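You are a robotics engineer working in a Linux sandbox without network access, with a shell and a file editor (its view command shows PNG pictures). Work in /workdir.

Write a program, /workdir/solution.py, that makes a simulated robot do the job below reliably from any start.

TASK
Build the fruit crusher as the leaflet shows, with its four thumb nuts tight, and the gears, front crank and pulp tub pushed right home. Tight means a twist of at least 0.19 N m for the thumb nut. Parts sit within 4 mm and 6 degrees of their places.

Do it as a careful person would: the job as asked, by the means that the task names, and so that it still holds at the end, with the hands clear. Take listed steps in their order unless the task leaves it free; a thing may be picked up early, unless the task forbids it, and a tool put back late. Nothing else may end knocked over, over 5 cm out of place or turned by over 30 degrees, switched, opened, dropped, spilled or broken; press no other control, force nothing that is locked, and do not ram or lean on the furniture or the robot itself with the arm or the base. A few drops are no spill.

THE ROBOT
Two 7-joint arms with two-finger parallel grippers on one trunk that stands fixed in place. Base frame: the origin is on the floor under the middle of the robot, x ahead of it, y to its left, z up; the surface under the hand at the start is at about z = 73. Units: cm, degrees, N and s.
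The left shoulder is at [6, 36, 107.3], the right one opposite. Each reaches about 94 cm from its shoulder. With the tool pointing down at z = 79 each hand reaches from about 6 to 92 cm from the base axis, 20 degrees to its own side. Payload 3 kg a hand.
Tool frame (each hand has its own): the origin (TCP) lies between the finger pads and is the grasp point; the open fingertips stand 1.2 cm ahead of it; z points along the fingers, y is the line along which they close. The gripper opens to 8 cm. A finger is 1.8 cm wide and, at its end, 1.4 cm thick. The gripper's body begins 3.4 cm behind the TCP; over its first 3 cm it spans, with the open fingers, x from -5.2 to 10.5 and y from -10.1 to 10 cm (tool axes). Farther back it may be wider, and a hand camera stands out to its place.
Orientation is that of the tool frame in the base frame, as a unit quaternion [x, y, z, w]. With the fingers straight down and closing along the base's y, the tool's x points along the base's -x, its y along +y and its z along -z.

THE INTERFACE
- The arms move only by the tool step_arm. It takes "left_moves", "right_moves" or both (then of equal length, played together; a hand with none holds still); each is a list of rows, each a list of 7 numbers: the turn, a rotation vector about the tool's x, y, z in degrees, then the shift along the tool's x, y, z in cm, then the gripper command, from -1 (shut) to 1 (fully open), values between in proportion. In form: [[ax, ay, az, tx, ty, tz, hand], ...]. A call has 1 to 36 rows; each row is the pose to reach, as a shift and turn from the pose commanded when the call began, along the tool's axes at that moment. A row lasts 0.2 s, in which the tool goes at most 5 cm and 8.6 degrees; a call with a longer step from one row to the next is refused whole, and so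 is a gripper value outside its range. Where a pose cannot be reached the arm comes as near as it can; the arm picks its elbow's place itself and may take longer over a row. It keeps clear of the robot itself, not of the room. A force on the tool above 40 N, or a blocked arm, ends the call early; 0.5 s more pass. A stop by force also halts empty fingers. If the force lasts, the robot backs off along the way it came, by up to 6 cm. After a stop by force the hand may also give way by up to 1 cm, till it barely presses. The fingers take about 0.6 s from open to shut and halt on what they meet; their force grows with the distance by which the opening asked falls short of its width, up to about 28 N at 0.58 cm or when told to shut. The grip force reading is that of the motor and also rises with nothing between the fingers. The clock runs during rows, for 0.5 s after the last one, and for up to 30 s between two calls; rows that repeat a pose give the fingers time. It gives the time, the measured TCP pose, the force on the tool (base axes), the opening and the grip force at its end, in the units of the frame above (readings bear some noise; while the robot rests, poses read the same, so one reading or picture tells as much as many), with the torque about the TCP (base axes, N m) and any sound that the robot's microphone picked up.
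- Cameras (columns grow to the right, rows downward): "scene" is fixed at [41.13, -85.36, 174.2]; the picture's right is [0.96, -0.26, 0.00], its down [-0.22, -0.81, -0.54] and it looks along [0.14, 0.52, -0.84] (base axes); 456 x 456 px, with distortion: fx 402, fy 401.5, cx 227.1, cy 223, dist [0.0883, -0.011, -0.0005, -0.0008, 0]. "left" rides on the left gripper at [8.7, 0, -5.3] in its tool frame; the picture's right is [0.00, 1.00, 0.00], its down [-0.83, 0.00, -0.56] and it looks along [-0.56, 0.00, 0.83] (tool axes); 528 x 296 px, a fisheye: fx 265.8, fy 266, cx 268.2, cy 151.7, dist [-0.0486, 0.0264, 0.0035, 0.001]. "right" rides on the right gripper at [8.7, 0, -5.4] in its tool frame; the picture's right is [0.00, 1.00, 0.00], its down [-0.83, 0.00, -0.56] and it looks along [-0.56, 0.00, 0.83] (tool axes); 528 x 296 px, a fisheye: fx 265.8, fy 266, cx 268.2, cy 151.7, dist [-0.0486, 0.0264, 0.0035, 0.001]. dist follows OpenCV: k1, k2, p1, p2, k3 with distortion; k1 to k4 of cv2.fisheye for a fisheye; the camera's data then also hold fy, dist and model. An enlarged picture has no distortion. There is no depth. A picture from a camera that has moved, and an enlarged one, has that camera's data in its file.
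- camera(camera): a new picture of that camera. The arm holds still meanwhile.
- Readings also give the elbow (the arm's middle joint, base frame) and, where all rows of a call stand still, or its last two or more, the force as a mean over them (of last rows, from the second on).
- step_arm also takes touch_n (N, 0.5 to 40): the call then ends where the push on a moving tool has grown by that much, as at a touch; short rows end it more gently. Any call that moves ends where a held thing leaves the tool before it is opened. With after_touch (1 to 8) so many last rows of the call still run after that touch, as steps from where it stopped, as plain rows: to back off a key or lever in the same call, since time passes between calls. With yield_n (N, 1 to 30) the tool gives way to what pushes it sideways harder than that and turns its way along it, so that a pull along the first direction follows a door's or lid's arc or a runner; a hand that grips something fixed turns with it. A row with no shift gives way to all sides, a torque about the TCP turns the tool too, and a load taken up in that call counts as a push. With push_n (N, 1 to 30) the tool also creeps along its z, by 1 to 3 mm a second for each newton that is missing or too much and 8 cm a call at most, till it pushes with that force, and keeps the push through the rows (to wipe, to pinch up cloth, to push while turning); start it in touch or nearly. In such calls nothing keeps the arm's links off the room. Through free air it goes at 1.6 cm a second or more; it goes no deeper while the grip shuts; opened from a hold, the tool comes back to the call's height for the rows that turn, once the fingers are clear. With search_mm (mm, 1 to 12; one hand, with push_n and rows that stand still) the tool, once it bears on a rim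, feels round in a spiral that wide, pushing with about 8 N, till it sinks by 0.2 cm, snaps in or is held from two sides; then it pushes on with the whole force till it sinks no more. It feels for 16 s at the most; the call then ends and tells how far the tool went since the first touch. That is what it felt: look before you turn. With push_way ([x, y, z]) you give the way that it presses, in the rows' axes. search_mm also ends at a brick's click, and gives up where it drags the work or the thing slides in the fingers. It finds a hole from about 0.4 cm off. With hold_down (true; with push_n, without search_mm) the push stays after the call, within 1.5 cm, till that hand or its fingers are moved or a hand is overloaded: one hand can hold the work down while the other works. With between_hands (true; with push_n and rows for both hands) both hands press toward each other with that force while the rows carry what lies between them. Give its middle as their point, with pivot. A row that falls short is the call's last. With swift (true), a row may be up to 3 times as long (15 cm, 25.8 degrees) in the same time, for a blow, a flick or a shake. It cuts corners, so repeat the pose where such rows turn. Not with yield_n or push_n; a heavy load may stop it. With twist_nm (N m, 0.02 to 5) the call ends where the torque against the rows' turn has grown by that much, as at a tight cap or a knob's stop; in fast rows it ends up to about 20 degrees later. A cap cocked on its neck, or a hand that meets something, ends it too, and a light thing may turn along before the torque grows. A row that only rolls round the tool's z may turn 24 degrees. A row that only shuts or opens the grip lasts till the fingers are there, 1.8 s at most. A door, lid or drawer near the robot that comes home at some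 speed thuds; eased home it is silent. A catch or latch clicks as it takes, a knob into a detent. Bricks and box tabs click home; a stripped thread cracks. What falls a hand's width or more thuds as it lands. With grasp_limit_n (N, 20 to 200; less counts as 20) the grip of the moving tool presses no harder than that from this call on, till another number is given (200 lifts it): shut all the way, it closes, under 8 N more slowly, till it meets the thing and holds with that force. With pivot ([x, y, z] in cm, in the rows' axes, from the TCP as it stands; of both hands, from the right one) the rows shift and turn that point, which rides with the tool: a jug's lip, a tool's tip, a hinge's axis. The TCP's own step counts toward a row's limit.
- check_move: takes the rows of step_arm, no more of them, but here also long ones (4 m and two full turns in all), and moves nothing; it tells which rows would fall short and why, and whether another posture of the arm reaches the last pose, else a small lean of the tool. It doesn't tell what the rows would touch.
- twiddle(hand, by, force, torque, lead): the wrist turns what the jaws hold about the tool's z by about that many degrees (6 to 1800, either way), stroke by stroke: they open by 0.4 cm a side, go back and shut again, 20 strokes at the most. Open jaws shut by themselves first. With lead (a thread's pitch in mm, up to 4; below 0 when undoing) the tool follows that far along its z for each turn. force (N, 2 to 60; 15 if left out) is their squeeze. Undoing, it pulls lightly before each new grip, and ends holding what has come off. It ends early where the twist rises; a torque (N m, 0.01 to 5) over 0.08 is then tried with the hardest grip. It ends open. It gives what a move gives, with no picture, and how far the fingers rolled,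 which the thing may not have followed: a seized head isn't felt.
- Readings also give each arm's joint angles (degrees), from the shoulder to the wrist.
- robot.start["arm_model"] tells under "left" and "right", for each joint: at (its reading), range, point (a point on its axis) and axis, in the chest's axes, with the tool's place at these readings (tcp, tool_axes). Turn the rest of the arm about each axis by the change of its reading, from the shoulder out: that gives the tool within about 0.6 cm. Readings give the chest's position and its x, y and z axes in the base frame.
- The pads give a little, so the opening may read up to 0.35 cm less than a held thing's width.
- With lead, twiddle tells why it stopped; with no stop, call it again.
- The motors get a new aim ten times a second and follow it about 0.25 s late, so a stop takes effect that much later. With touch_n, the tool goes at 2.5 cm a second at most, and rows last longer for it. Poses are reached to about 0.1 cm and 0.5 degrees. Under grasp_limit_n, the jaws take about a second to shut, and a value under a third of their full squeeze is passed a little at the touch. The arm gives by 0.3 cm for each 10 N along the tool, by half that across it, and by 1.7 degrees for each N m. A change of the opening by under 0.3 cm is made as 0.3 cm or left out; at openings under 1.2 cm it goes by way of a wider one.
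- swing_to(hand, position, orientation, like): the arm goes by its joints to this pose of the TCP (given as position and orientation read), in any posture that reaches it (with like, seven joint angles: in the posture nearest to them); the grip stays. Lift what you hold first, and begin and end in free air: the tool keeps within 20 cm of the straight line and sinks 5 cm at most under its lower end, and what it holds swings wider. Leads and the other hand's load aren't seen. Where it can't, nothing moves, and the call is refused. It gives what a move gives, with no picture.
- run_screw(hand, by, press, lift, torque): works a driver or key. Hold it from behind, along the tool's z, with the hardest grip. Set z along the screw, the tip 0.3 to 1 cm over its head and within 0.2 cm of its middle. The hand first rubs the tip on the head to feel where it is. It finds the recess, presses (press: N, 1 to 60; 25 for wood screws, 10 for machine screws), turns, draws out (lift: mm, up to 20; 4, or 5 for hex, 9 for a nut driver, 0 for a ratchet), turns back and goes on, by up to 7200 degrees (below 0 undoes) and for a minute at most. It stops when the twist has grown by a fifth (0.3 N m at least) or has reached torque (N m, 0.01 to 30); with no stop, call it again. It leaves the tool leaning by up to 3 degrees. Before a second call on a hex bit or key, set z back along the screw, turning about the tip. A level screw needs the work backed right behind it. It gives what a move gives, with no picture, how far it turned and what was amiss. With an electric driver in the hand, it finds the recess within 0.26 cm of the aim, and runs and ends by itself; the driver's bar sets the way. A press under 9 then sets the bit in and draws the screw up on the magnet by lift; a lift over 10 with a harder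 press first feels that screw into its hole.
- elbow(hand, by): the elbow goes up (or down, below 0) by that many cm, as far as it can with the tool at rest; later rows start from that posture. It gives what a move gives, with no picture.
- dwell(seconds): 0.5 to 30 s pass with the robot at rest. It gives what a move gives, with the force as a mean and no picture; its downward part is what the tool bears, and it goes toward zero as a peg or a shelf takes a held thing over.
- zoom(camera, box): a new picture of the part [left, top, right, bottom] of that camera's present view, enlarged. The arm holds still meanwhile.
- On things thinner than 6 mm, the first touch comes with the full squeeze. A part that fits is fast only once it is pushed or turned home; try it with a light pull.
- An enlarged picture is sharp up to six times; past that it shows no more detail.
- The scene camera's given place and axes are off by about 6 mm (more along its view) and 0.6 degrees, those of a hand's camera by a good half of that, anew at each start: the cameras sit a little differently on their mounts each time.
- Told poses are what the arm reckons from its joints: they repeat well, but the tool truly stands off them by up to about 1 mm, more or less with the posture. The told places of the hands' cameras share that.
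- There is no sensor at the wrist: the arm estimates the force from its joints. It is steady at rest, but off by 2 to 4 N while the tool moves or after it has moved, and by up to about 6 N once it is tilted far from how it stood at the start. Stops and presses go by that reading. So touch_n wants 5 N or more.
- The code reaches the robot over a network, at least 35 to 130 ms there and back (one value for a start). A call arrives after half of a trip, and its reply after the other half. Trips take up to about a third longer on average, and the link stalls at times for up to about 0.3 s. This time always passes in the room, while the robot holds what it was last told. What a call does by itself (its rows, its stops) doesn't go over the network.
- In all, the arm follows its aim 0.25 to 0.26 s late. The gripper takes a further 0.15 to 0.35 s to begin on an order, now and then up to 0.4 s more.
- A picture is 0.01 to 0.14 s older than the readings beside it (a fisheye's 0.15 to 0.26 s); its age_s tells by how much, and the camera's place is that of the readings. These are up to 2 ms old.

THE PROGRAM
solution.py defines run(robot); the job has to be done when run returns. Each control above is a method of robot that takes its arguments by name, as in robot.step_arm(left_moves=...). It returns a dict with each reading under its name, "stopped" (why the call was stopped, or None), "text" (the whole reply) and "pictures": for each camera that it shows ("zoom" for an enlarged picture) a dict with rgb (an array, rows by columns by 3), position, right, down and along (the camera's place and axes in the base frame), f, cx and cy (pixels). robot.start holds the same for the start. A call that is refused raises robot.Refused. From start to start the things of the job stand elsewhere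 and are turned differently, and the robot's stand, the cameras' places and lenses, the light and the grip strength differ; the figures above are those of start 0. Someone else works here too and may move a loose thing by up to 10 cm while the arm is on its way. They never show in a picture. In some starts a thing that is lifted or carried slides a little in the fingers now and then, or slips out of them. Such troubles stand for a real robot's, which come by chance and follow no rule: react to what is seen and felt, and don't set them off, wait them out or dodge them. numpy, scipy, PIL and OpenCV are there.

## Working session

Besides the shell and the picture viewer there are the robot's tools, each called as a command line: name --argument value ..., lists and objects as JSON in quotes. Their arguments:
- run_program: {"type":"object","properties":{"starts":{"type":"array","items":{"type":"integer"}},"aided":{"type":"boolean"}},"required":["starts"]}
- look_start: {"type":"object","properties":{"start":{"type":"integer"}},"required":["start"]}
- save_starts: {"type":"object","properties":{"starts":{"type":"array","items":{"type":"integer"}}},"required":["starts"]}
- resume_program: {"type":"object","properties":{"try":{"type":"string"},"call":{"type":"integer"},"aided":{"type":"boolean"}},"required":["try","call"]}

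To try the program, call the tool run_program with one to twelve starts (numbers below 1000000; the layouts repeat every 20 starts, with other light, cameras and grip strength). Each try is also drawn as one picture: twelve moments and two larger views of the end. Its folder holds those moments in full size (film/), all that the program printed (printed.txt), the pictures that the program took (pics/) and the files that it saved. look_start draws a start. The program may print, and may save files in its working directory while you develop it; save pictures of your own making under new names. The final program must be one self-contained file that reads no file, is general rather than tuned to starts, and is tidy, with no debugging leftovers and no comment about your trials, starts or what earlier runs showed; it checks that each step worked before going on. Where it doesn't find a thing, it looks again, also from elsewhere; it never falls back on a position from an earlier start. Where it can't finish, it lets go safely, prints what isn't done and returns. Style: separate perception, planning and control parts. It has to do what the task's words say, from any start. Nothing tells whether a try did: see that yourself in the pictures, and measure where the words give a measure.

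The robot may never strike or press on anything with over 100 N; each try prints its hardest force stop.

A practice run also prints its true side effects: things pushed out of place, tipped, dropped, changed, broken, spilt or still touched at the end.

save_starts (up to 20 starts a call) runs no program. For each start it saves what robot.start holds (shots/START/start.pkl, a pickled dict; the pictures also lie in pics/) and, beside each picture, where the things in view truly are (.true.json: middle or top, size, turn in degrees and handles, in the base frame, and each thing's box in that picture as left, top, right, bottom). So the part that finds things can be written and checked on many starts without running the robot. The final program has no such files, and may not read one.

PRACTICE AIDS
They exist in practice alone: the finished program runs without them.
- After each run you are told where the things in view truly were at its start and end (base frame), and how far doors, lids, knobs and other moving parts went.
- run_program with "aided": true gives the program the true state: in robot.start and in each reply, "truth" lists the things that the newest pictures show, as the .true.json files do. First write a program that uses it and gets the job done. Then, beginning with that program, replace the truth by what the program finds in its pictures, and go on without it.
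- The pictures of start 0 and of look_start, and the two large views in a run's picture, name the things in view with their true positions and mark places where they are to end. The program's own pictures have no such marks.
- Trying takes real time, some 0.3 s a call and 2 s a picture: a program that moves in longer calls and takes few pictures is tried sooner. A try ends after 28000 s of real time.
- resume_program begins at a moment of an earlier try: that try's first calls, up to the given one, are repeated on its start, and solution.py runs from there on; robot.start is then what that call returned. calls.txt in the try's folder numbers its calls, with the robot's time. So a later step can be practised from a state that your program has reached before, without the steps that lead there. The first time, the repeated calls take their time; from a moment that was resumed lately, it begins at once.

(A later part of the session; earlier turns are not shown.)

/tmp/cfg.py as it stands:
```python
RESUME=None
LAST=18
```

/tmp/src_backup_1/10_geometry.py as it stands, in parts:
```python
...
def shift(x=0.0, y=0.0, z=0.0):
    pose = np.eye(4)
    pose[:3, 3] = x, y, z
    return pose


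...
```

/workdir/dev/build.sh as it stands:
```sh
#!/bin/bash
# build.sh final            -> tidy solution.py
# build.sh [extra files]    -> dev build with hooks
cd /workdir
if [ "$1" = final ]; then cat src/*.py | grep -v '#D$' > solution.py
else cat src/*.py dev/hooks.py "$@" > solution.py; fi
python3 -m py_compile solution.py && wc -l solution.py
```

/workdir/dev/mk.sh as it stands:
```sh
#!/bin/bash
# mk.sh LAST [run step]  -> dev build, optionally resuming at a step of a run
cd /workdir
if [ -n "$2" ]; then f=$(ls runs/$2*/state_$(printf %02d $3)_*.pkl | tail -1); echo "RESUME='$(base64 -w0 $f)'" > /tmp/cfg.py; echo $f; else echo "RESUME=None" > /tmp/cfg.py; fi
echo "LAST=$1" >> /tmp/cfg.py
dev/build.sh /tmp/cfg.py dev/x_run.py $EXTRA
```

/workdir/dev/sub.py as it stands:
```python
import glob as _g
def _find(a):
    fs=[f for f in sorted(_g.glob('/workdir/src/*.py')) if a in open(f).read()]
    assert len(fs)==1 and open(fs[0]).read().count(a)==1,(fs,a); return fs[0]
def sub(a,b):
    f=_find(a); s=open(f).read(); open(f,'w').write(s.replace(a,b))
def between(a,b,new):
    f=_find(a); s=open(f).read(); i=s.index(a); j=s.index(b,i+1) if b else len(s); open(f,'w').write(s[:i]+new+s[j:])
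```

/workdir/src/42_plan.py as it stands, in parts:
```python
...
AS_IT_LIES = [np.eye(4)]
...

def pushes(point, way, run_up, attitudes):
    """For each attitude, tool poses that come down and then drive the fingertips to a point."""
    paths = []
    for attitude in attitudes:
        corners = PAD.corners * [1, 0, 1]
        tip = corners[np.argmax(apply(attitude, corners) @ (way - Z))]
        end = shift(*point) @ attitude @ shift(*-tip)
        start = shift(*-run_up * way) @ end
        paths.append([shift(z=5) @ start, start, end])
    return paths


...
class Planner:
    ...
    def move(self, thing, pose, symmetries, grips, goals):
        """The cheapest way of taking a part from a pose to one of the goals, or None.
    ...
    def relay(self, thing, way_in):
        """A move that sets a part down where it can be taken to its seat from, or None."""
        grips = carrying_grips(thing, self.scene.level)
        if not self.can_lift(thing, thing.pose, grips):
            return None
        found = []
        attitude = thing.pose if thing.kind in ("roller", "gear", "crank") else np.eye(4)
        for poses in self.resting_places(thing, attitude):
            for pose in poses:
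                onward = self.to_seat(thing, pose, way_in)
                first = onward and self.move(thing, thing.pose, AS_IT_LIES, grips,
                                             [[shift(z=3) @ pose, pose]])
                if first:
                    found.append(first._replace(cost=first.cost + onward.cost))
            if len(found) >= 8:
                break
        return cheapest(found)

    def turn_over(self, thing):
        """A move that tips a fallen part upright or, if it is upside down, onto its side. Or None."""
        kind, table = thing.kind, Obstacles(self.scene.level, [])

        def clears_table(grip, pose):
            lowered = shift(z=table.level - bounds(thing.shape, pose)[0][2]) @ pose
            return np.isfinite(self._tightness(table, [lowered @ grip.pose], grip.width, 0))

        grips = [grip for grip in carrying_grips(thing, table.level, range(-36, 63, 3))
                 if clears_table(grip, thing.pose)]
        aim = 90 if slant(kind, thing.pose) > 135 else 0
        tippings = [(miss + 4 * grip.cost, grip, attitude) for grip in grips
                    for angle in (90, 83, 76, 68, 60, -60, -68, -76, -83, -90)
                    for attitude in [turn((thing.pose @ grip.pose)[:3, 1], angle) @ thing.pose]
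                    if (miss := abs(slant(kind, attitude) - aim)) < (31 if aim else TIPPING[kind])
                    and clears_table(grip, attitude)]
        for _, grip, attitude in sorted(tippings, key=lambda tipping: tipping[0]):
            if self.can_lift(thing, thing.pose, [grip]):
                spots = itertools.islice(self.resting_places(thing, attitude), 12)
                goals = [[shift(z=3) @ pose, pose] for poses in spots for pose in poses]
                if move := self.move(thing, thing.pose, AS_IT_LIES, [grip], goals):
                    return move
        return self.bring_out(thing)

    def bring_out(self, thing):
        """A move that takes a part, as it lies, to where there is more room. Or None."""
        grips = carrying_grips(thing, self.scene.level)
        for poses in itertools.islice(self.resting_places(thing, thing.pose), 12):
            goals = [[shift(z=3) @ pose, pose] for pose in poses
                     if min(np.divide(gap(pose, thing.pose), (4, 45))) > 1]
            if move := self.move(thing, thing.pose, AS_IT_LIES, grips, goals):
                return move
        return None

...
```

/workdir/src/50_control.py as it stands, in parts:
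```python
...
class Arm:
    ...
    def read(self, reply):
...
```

```bash
cd /workdir && cat > /tmp/e.py <<'EOF'
exec(open('/workdir/dev/sub.py').read())
sub('''def pushes(point, way''','''def lowering(pose):
    """The poses through which a part is set down on the table."""
    return [shift(z=height) @ pose for height in (12, 8, 3, 0)]


def pushes(point, way''')
sub('''self.move(thing, thing.pose, AS_IT_LIES, grips,
                                             [[shift(z=3) @ pose, pose]])''','''self.move(thing, thing.pose, AS_IT_LIES, grips, [lowering(pose)])''')
sub('''goals = [[shift(z=3) @ pose, pose] for poses in spots''','''goals = [lowering(pose) for poses in spots''')
sub('''goals = [[shift(z=3) @ pose, pose] for pose in poses''','''goals = [lowering(pose) for pose in poses''')
EOF
python3 /tmp/e.py
cat > dev/dry.sh <<'EOF'
#!/bin/bash
# dry.sh : dry run of all 20 layouts, flags only
cd /workdir
(python3 dev/fake.py 0 1 2 3 4 5 6 7 8 9 > /tmp/d1.txt 2>&1 & python3 dev/fake.py 10 11 12 13 14 15 16 17 18 19 > /tmp/d2.txt 2>&1; wait); cat /tmp/d1.txt /tmp/d2.txt | python3 -c "
import sys,re
for l in sys.stdin:
    w=re.split(r' (?=[a-z]{3}:)',l.strip()); print(w[0],*[x for x in w[1:] if '[' in x or 'FAIL' in x],end=' | ')"
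EOF
chmod +x dev/dry.sh; dev/dry.sh
```

```text
0 30s | 1 17s | 2 33s | 3 25s | 4 25s | 5 33s | 6 25s bar:R6.4~,[unreach 3/30],[jump j5 106],R0.4,[unreach 1/15],[jump j5 106] | 7 24s dow:[hit -0.1@0/8] | 8 15s | 9 19s | 10 25s blo:L-0.1,[unreach 8/20],[jump j1 69] | 11 36s | 12 39s gea:R4.3~,[unreach 1/11],[jump j3 67],[unreach 3/7],[jump j3 68],[unreach 1/19],R2.2,sR1.3 dow:[hit -0.1@0/8] tub:L1.4~,L-1.7,sL1.5,[unreach 1/8],[jump j1 70] | 13 17s bar:R10.0,[jump j5 77],[jump j5 66] | 14 28s | 15 25s bar:R0.7>,R3.9~,[unreach 4/15],[jump j5 82],[jump j5 68],R3.1 | 16 20s | 17 28s | 18 26s | 19 13s | 
```

```bash
cd /workdir && dev/mk.sh 18 && rm -rf /tmp/src_bak4 && cp -r src /tmp/src_bak4
```

```text
2443 solution.py
```

run_program --starts '[182,186,188,189,190,195,198,205]'

```text
start 182: the program ran to its end; ended at 1936 s after 664 calls; force stops 0; side effects: none; picture: runs/037_start182/film.png
truly, at the start (base frame, cm): bearing block middle [36.8, 22.3, 74.3], turned 168.0 degrees; bearing block middle [33.6, 31.0, 74.3], turned 153.0 degrees; bearing block middle [32.6, 14.0, 74.3], turned 113.0 degrees; bearing block middle [46.3, 2.4, 74.3], turned 129.0 degrees; fluted roller middle [44.3, -34.2, 76.6], turned -10.0 degrees; gear middle [42.1, -51.2, 77.1], turned -10.0 degrees; keeper bar middle [24.5, -9.2, 73.5], turned -175.0 degrees; fluted roller middle [52.6, -35.6, 76.6], turned 170.0 degrees; gear middle [41.2, -56.5, 77.1], turned -10.0 degrees; keeper bar middle [29.7, -10.2, 73.5], turned -7.0 degrees; crank middle [31.6, -39.3, 74.1], turned 15.0 degrees; hopper middle [49.3, 38.4, 76.9], turned -178.0 degrees; pulp tub middle [54.6, 11.4, 75.5], turned -91.0 degrees; thumb nut middle [25.3, 28.9, 74.6], turned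 177.0 degrees; thumb nut middle [26.2, 22.3, 74.6], turned 86.0 degrees; thumb nut middle [35.9, 5.8, 74.6], turned -10.0 degrees
truly, at the end (base frame, cm): bearing block middle [42.4, -4.4, 84.2], turned 90.0 degrees; bearing block middle [47.6, -4.4, 84.2], turned 90.0 degrees; bearing block middle [47.6, -15.6, 84.2], turned 90.0 degrees; bearing block middle [42.4, -15.6, 84.2], turned 90.0 degrees; fluted roller middle [42.4, -11.6, 84.5], turned 180.0 degrees; keeper bar middle [45.0, -4.5, 86.0], turned -90.0 degrees; fluted roller middle [47.6, -11.6, 84.5], turned 0.0 degrees; gear middle [42.3, -17.6, 84.5], turned 180.0 degrees; keeper bar middle [45.0, -15.6, 86.0], turned -90.0 degrees; crank middle [42.3, -22.2, 81.0], turned 178.0 degrees; hopper middle [45.1, -10.1, 91.4], turned 90.0 degrees; pulp tub middle [43.4, -9.9, 77.1], turned -90.0 degrees; thumb nut middle [36.5, -4.4, 88.1], turned -153.0 degrees; thumb nut middle [53.5, -4.4, 88.1], turned -111.0 degrees; thumb nut middle [53.5, -15.6, 88.1], turned -22.0 degrees; thumb nut middle [36.5, -15.6, 88.1], turned -113.0 degrees
BUILT

start 186: the program ran to its end; ended at 2752 s after 1133 calls; force stops 0; side effects: gr thumb nut on the floor; picture: runs/037_start186/film.png
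truly, at the start (base frame, cm): bearing block middle [58.7, 13.2, 74.3], turned 118.0 degrees; bearing block middle [56.9, -0.2, 74.3], turned -1.0 degrees; bearing block middle [54.2, 6.5, 74.3], turned 158.0 degrees; bearing block middle [52.6, 34.9, 74.3], turned -97.0 degrees; fluted roller middle [63.3, -45.4, 76.6], turned 2.0 degrees; gear middle [52.7, -53.3, 77.1], turned 5.0 degrees; keeper bar middle [42.1, -19.0, 73.5], turned 2.0 degrees; fluted roller middle [71.7, -45.2, 76.6], turned -178.0 degrees; gear middle [53.2, -58.7, 77.1], turned 5.0 degrees; keeper bar middle [47.4, -16.3, 73.5], turned -4.0 degrees; crank middle [50.6, -33.7, 74.1], turned 9.0 degrees; hopper middle [78.9, 26.2, 76.9], turned -167.0 degrees; pulp tub middle [73.3, 6.8, 75.5], turned -176.0 degrees; thumb nut middle [59.4, 20.5, 74.6], turned 10.0 degrees; thumb nut middle [46.7, 23.4, 74.6], turned -65.0 degrees; thumb nut middle [48.8, 11.0, 74.6], turned -63.0 degrees
truly, at the end (base frame, cm): bearing block middle [67.6, -9.4, 84.2], turned 90.0 degrees; bearing block middle [62.4, -20.7, 84.2], turned -90.0 degrees; bearing block middle [67.6, -20.7, 84.2], turned 90.0 degrees; bearing block middle [62.4, -9.4, 84.2], turned -90.0 degrees; fluted roller middle [62.4, -16.6, 84.5], turned -1.0 degrees; gear middle [52.7, -53.3, 77.1], turned 5.0 degrees; keeper bar middle [65.0, -9.5, 86.0], turned 90.0 degrees; fluted roller middle [67.7, -16.6, 84.5], turned 0.0 degrees; gear middle [53.2, -58.7, 77.1], turned 5.0 degrees; keeper bar middle [65.0, -20.6, 86.0], turned 90.0 degrees; crank middle [50.6, -33.7, 74.1], turned 9.0 degrees; hopper middle [78.9, 26.2, 76.9], turned -167.0 degrees; pulp tub middle [73.3, 6.8, 75.5], turned -176.0 degrees; thumb nut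 middle [73.5, -9.4, 88.1], turned -2.0 degrees; thumb nut middle [153.9, 0.9, 1.2], turned -60.0 degrees; thumb nut middle [56.5, -9.4, 88.1], turned -74.0 degrees
rear left bearing block: the part slipped out of the fingers
rear left thumb nut: the part slipped out of the fingers
front right thumb nut: the nut sits askew in the fingers
front right thumb nut: the nut sits askew in the fingers
front right thumb nut: the nut sits askew in the fingers
front right thumb nut: the right arm fell short 
front right thumb nut: no nut can be found
front right thumb nut: no nut can be brought to its place
GAVE UP at 12 front right thumb nut

start 188: the program ran to its end; ended at 2213 s after 730 calls; force stops 0; side effects: none; picture: runs/037_start188/film.png
truly, at the start (base frame, cm): bearing block middle [49.1, 37.2, 74.3], turned 121.0 degrees; bearing block middle [45.7, 22.5, 74.3], turned -132.0 degrees; bearing block middle [30.6, 1.1, 74.3], turned -174.0 degrees; bearing block middle [42.4, 11.4, 74.3], turned 41.0 degrees; fluted roller middle [52.5, -40.0, 76.6], turned -9.0 degrees; gear middle [39.6, -43.6, 77.1], turned -1.0 degrees; keeper bar middle [35.2, -2.8, 73.5], turned -5.0 degrees; fluted roller middle [60.8, -41.4, 76.6], turned 171.0 degrees; gear middle [39.5, -49.0, 77.1], turned -1.0 degrees; keeper bar middle [39.5, -5.0, 73.5], turned 0.0 degrees; crank middle [50.3, -23.2, 74.1], turned 20.0 degrees; hopper middle [72.9, 34.3, 76.9], turned -160.0 degrees; pulp tub middle [58.8, 14.7, 75.5], turned 108.0 degrees; thumb nut middle [34.1, 34.0, 74.6], turned -86.0 degrees; thumb nut middle [32.4, 28.1, 74.6], turned -77.0 degrees; thumb nut middle [43.9, 29.4, 74.6], turned -90.0 degrees
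truly, at the end (base frame, cm): bearing block middle [52.4, -10.6, 84.2], turned 90.0 degrees; bearing block middle [57.6, 0.6, 84.2], turned -90.0 degrees; bearing block middle [57.6, -10.6, 84.2], turned -90.0 degrees; bearing block middle [52.4, 0.6, 84.2], turned 90.0 degrees; fluted roller middle [57.5, -6.6, 84.5], turned 0.0 degrees; gear middle [57.5, -12.6, 84.5], turned 0.0 degrees; keeper bar middle [55.1, 0.5, 86.0], turned -90.0 degrees; fluted roller middle [52.4, -6.6, 84.5], turned 180.0 degrees; gear middle [52.4, -12.6, 84.5], turned 180.0 degrees; keeper bar middle [54.9, -10.6, 86.0], turned 90.0 degrees; crank middle [52.2, -17.2, 81.0], turned 179.0 degrees; hopper middle [54.9, -5.1, 91.4], turned -90.0 degrees; pulp tub middle [53.4, -4.9, 77.1], turned -90.0 degrees; thumb nut middle [63.5, 0.6, 88.1], turned -89.0 degrees; thumb nut middle [63.5, -10.6, 88.1], turned -90.0 degrees; thumb nut middle [46.5, 0.6, 88.1], turned -102.0 degrees
rear left bearing block: the part slipped out of the fingers
front right bearing block: the part slipped out of the fingers
front right bearing block: the right arm fell short 
hopper: the part slipped out of the fingers
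pulp tub: the tub is not where it was
BUILT

start 189: the program ran to its end; ended at 1903 s after 646 calls; force stops 0; side effects: none; picture: runs/037_start189/film.png
truly, at the start (base frame, cm): bearing block middle [51.4, 19.3, 74.3], turned -52.0 degrees; bearing block middle [47.3, 45.9, 74.3], turned 57.0 degrees; bearing block middle [32.6, 40.1, 74.3], turned -47.0 degrees; bearing block middle [33.6, -12.9, 74.3], turned -15.0 degrees; fluted roller middle [54.9, -35.1, 76.6], turned -14.0 degrees; gear middle [36.9, -41.8, 77.1], turned -10.0 degrees; keeper bar middle [31.3, 1.7, 73.5], turned -6.0 degrees; fluted roller middle [63.0, -37.2, 76.6], turned 166.0 degrees; gear middle [35.9, -47.1, 77.1], turned -10.0 degrees; keeper bar middle [50.5, -18.9, 73.5], turned 72.0 degrees; crank middle [38.7, -30.8, 74.1], turned 4.0 degrees; hopper middle [62.5, 37.8, 76.9], turned 41.0 degrees; pulp tub middle [67.5, 16.9, 75.5], turned -90.0 degrees; thumb nut middle [38.3, 39.1, 74.6], turned -91.0 degrees; thumb nut middle [41.2, 15.7, 74.6], turned 169.0 degrees; thumb nut middle [47.3, 12.1, 74.6], turned -99.0 degrees
truly, at the end (base frame, cm): bearing block middle [57.6, -10.6, 84.2], turned -90.0 degrees; bearing block middle [57.6, 0.6, 84.2], turned 90.0 degrees; bearing block middle [52.4, 0.6, 84.2], turned -90.0 degrees; bearing block middle [52.4, -10.6, 84.2], turned -90.0 degrees; fluted roller middle [57.6, -6.6, 84.5], turned 0.0 degrees; keeper bar middle [55.1, 0.6, 86.0], turned -90.0 degrees; fluted roller middle [52.4, -6.6, 84.5], turned 180.0 degrees; gear middle [52.3, -12.6, 84.5], turned 180.0 degrees; keeper bar middle [55.0, -10.6, 86.0], turned 90.0 degrees; crank middle [52.4, -17.3, 81.1], turned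 -19.0 degrees; hopper middle [54.9, -5.1, 91.4], turned 90.0 degrees; pulp tub middle [53.4, -5.1, 77.1], turned -90.0 degrees; thumb nut middle [63.5, 0.6, 88.1], turned -103.0 degrees; thumb nut middle [46.5, 0.6, 88.1], turned 149.0 degrees; thumb nut middle [46.5, -10.6, 88.1], turned -113.0 degrees; thumb nut middle [63.5, -10.6, 88.1], turned 180.0 degrees
BUILT

start 190: the program ran to its end; ended at 2259 s after 658 calls; force stops 0; side effects: none; picture: runs/037_start190/film.png
truly, at the start (base frame, cm): bearing block middle [45.8, 46.9, 74.3], turned 55.0 degrees; bearing block middle [51.2, 28.9, 74.3], turned 49.0 degrees; bearing block middle [44.4, 31.7, 74.3], turned -9.0 degrees; bearing block middle [38.2, 11.0, 74.3], turned 81.0 degrees; fluted roller middle [52.5, -34.7, 76.6], turned 8.0 degrees; gear middle [37.3, -40.6, 77.1], turned -2.0 degrees; keeper bar middle [34.4, -11.6, 73.5], turned -1.0 degrees; fluted roller middle [60.8, -33.5, 76.6], turned -172.0 degrees; gear middle [37.2, -46.0, 77.1], turned -2.0 degrees; keeper bar middle [40.5, -7.8, 73.5], turned -166.0 degrees; crank middle [40.4, -28.6, 74.1], turned -17.0 degrees; hopper middle [67.7, 35.2, 76.9], turned -120.0 degrees; pulp tub middle [53.5, 17.6, 75.5], turned -96.0 degrees; thumb nut middle [32.7, 37.2, 74.6], turned -94.0 degrees; thumb nut middle [38.4, 29.0, 74.6], turned -21.0 degrees; thumb nut middle [41.4, 23.8, 74.6], turned -146.0 degrees
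truly, at the end (base frame, cm): bearing block middle [57.6, 0.6, 84.2], turned 90.0 degrees; bearing block middle [57.6, -10.6, 84.2], turned 90.0 degrees; bearing block middle [52.4, 0.6, 84.2], turned -90.0 degrees; bearing block middle [52.4, -10.6, 84.2], turned 90.0 degrees; fluted roller middle [52.4, -6.6, 84.5], turned 180.0 degrees; gear middle [57.5, -12.6, 84.5], turned 0.0 degrees; keeper bar middle [55.0, 0.5, 86.0], turned -90.0 degrees; fluted roller middle [57.5, -6.6, 84.5], turned 0.0 degrees; gear middle [52.4, -12.6, 84.5], turned 180.0 degrees; keeper bar middle [55.1, -10.6, 86.0], turned 90.0 degrees; crank middle [52.3, -17.2, 81.0], turned 179.0 degrees; hopper middle [55.0, -5.0, 91.4], turned -90.0 degrees; pulp tub middle [53.4, -5.1, 77.1], turned -90.0 degrees; thumb nut middle [46.5, -10.6, 88.1], turned -3.0 degrees; thumb nut middle [63.5, 0.6, 88.1], turned -26.0 degrees; thumb nut middle [46.5, 0.6, 88.1], turned -169.0 degrees
right keeper bar: something is in the hand's way
BUILT

start 195: the program ran to its end; ended at 2083 s after 672 calls; force stops 0; side effects: none; picture: runs/037_start195/film.png
truly, at the start (base frame, cm): bearing block middle [53.4, 28.0, 74.3], turned -130.0 degrees; bearing block middle [48.9, 13.8, 74.3], turned -127.0 degrees; bearing block middle [48.0, -5.5, 74.3], turned 23.0 degrees; bearing block middle [40.0, 25.6, 74.3], turned 113.0 degrees; fluted roller middle [58.6, -51.8, 76.6], turned -13.0 degrees; gear middle [47.2, -55.2, 77.1], turned -20.0 degrees; keeper bar middle [39.1, -19.8, 73.5], turned 9.0 degrees; fluted roller middle [66.7, -53.8, 76.6], turned 167.0 degrees; gear middle [45.3, -60.3, 77.1], turned -20.0 degrees; keeper bar middle [57.0, -32.9, 73.5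], turned -82.0 degrees; crank middle [45.0, -43.0, 74.1], turned -3.0 degrees; hopper middle [69.8, 20.7, 76.9], turned -154.0 degrees; pulp tub middle [65.0, -0.2, 75.5], turned -63.0 degrees; thumb nut middle [52.8, 21.6, 74.6], turned -87.0 degrees; thumb nut middle [51.4, 2.1, 74.6], turned -70.0 degrees; thumb nut middle [39.7, 9.1, 74.6], turned -29.0 degrees
truly, at the end (base frame, cm): bearing block middle [62.5, -14.4, 84.2], turned -90.0 degrees; bearing block middle [62.6, -25.6, 84.2], turned -90.0 degrees; bearing block middle [57.4, -25.6, 84.2], turned 90.0 degrees; bearing block middle [57.4, -14.4, 84.2], turned 90.0 degrees; fluted roller middle [62.5, -21.6, 84.5], turned 0.0 degrees; gear middle [62.5, -27.6, 84.5], turned 0.0 degrees; keeper bar middle [59.9, -14.4, 86.0], turned 90.0 degrees; fluted roller middle [57.4, -21.6, 84.5], turned 180.0 degrees; gear middle [57.4, -27.6, 84.5], turned 180.0 degrees; keeper bar middle [60.0, -25.7, 86.0], turned 90.0 degrees; crank middle [57.3, -32.2, 81.0], turned 176.0 degrees; hopper middle [60.0, -20.0, 91.4], turned -90.0 degrees; pulp tub middle [58.4, -20.1, 77.1], turned -90.0 degrees; thumb nut middle [68.5, -14.4, 88.1], turned -101.0 degrees; thumb nut middle [68.5, -25.6, 88.1], turned -171.0 degrees; thumb nut middle [51.5, -14.4, 88.1], turned -44.0 degrees
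right keeper bar: the jaws missed the bar
BUILT

start 198: the program ran to its end; ended at 2185 s after 785 calls; force stops 0; side effects: none; picture: runs/037_start198/film.png
truly, at the start (base frame, cm): bearing block middle [28.3, 25.8, 74.3], turned 114.0 degrees; bearing block middle [23.3, 20.0, 74.3], turned -57.0 degrees; bearing block middle [41.3, 20.3, 74.3], turned -174.0 degrees; bearing block middle [60.1, -13.1, 74.3], turned -67.0 degrees; fluted roller middle [45.0, -51.4, 76.6], turned -18.0 degrees; gear middle [25.7, -59.2, 77.1], turned 1.0 degrees; keeper bar middle [24.3, -22.6, 73.5], turned 5.0 degrees; fluted roller middle [52.9, -54.0, 76.6], turned 162.0 degrees; gear middle [25.8, -64.6, 77.1], turned 1.0 degrees; keeper bar middle [29.8, -26.3, 73.5], turned -1.0 degrees; crank middle [31.4, -46.4, 74.1], turned -13.0 degrees; hopper middle [54.5, 18.8, 76.9], turned -13.0 degrees; pulp tub middle [48.9, -3.0, 75.5], turned -72.0 degrees; thumb nut middle [34.4, 13.0, 74.6], turned -64.0 degrees; thumb nut middle [25.8, 9.5, 74.6], turned -88.0 degrees; thumb nut middle [32.7, -9.2, 74.6], turned -85.0 degrees
truly, at the end (base frame, cm): bearing block middle [47.6, -19.4, 84.2], turned 90.0 degrees; bearing block middle [42.4, -19.4, 84.2], turned -90.0 degrees; bearing block middle [42.4, -30.6, 84.2], turned -90.0 degrees; bearing block middle [47.6, -30.6, 84.2], turned -90.0 degrees; fluted roller middle [47.5, -26.6, 84.5], turned 0.0 degrees; gear middle [42.4, -32.6, 84.5], turned 180.0 degrees; keeper bar middle [45.0, -19.4, 86.0], turned 90.0 degrees; fluted roller middle [42.4, -26.6, 84.5], turned 180.0 degrees; gear middle [47.5, -32.6, 84.5], turned 0.0 degrees; keeper bar middle [45.0, -30.6, 86.0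], turned -90.0 degrees; crank middle [42.4, -37.2, 81.0], turned 171.0 degrees; hopper middle [45.0, -25.1, 91.4], turned -90.0 degrees; pulp tub middle [48.9, -3.1, 75.5], turned -72.0 degrees; thumb nut middle [53.5, -19.4, 88.1], turned -128.0 degrees; thumb nut middle [36.5, -19.4, 88.1], turned -108.0 degrees; thumb nut middle [36.5, -30.6, 88.1], turned -163.0 degrees
pulp tub: the left arm fell short 
pulp tub: the left arm fell short 
pulp tub: the left arm fell short 
pulp tub: the left arm fell short 
pulp tub: the left arm fell short 
pulp tub: the left arm fell short 
GAVE UP at 18 pulp tub

start 205: the program ran to its end; ended at 1946 s after 637 calls; force stops 0; side effects: none; picture: runs/037_start205/film.png
truly, at the start (base frame, cm): bearing block middle [56.1, 17.0, 74.3], turned -124.0 degrees; bearing block middle [46.8, 22.7, 74.3], turned 125.0 degrees; bearing block middle [40.2, -16.4, 74.3], turned 150.0 degrees; bearing block middle [43.2, 7.4, 74.3], turned 9.0 degrees; fluted roller middle [55.4, -51.8, 76.6], turned 13.0 degrees; gear middle [37.0, -51.0, 77.1], turned -6.0 degrees; keeper bar middle [34.3, -16.3, 73.5], turned -6.0 degrees; fluted roller middle [63.5, -49.9, 76.6], turned -167.0 degrees; gear middle [36.4, -56.4, 77.1], turned -6.0 degrees; keeper bar middle [50.4, -30.7, 73.5], turned -96.0 degrees; crank middle [41.1, -40.9, 74.1], turned 10.0 degrees; hopper middle [63.4, 33.2, 76.9], turned -79.0 degrees; pulp tub middle [61.3, 2.3, 75.5], turned -91.0 degrees; thumb nut middle [43.5, 15.8, 74.6], turned -78.0 degrees; thumb nut middle [39.7, 21.2, 74.6], turned 17.0 degrees; thumb nut middle [38.6, 15.3, 74.6], turned -92.0 degrees
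truly, at the end (base frame, cm): bearing block middle [57.6, -20.6, 84.2], turned 90.0 degrees; bearing block middle [57.6, -9.4, 84.2], turned 90.0 degrees; bearing block middle [52.4, -20.6, 84.2], turned 90.0 degrees; bearing block middle [52.4, -9.4, 84.2], turned 90.0 degrees; fluted roller middle [52.4, -16.6, 84.5], turned 180.0 degrees; gear middle [57.5, -22.6, 84.5], turned 0.0 degrees; keeper bar middle [55.0, -9.4, 86.0], turned 90.0 degrees; fluted roller middle [57.5, -16.6, 84.5], turned 0.0 degrees; gear middle [52.4, -22.6, 84.5], turned 180.0 degrees; keeper bar middle [55.1, -20.6, 86.0], turned -90.0 degrees; crank middle [52.3, -27.2, 81.0], turned -148.0 degrees; hopper middle [55.0, -15.1, 91.4], turned -90.0 degrees; pulp tub middle [53.4, -15.0, 77.1], turned -90.0 degrees; thumb nut middle [46.5, -9.4, 88.1], turned -90.0 degrees; thumb nut middle [63.5, -9.4, 88.1], turned -6.0 degrees; thumb nut middle [63.5, -20.6, 88.1], turned -102.0 degrees
front right bearing block: the block is not where it was
BUILT
```

```bash
cd /workdir && ls runs | tail -20 && wc -l src/*.py && cat dev/lg.sh
```

```text
033_start172
033_start177
034_start162
035_start162
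036_start166
036_start173
036_start176
036_start178
036_start179
036_start180
036_start184
036_start192
037_start182
037_start186
037_start188
037_start189
037_start190
037_start195
037_start198
037_start205
   192 src/10_geometry.py
   194 src/20_models.py
   159 src/30_view.py
   237 src/32_fit.py
   150 src/34_scene.py
   166 src/40_kin.py
   418 src/42_plan.py
   145 src/50_control.py
   380 src/55_handle.py
   326 src/60_job.py
  2367 total
#!/bin/bash
# lg.sh [run] : compact log (no dwell/zoom, no joints)
r=$(ls -d /workdir/runs/${1}* | tail -1)
grep -v -e '\. dwell' -e '\. zoom' -e 'T stopped in row' $r/log.txt | sed -E 's/ j \[[^]]*\]//; s/ +/ /g; s/\[ /[/g; s/^\[([0-9]+) [0-9]+s\]/\1/; s/\. step_arm/./; s/; the commanded pose.*//; s/the force on the tool changed by as much as was asked/TOUCH/; s/ M \[[^]]*\]//' | cut -c1-${2:-330}
```

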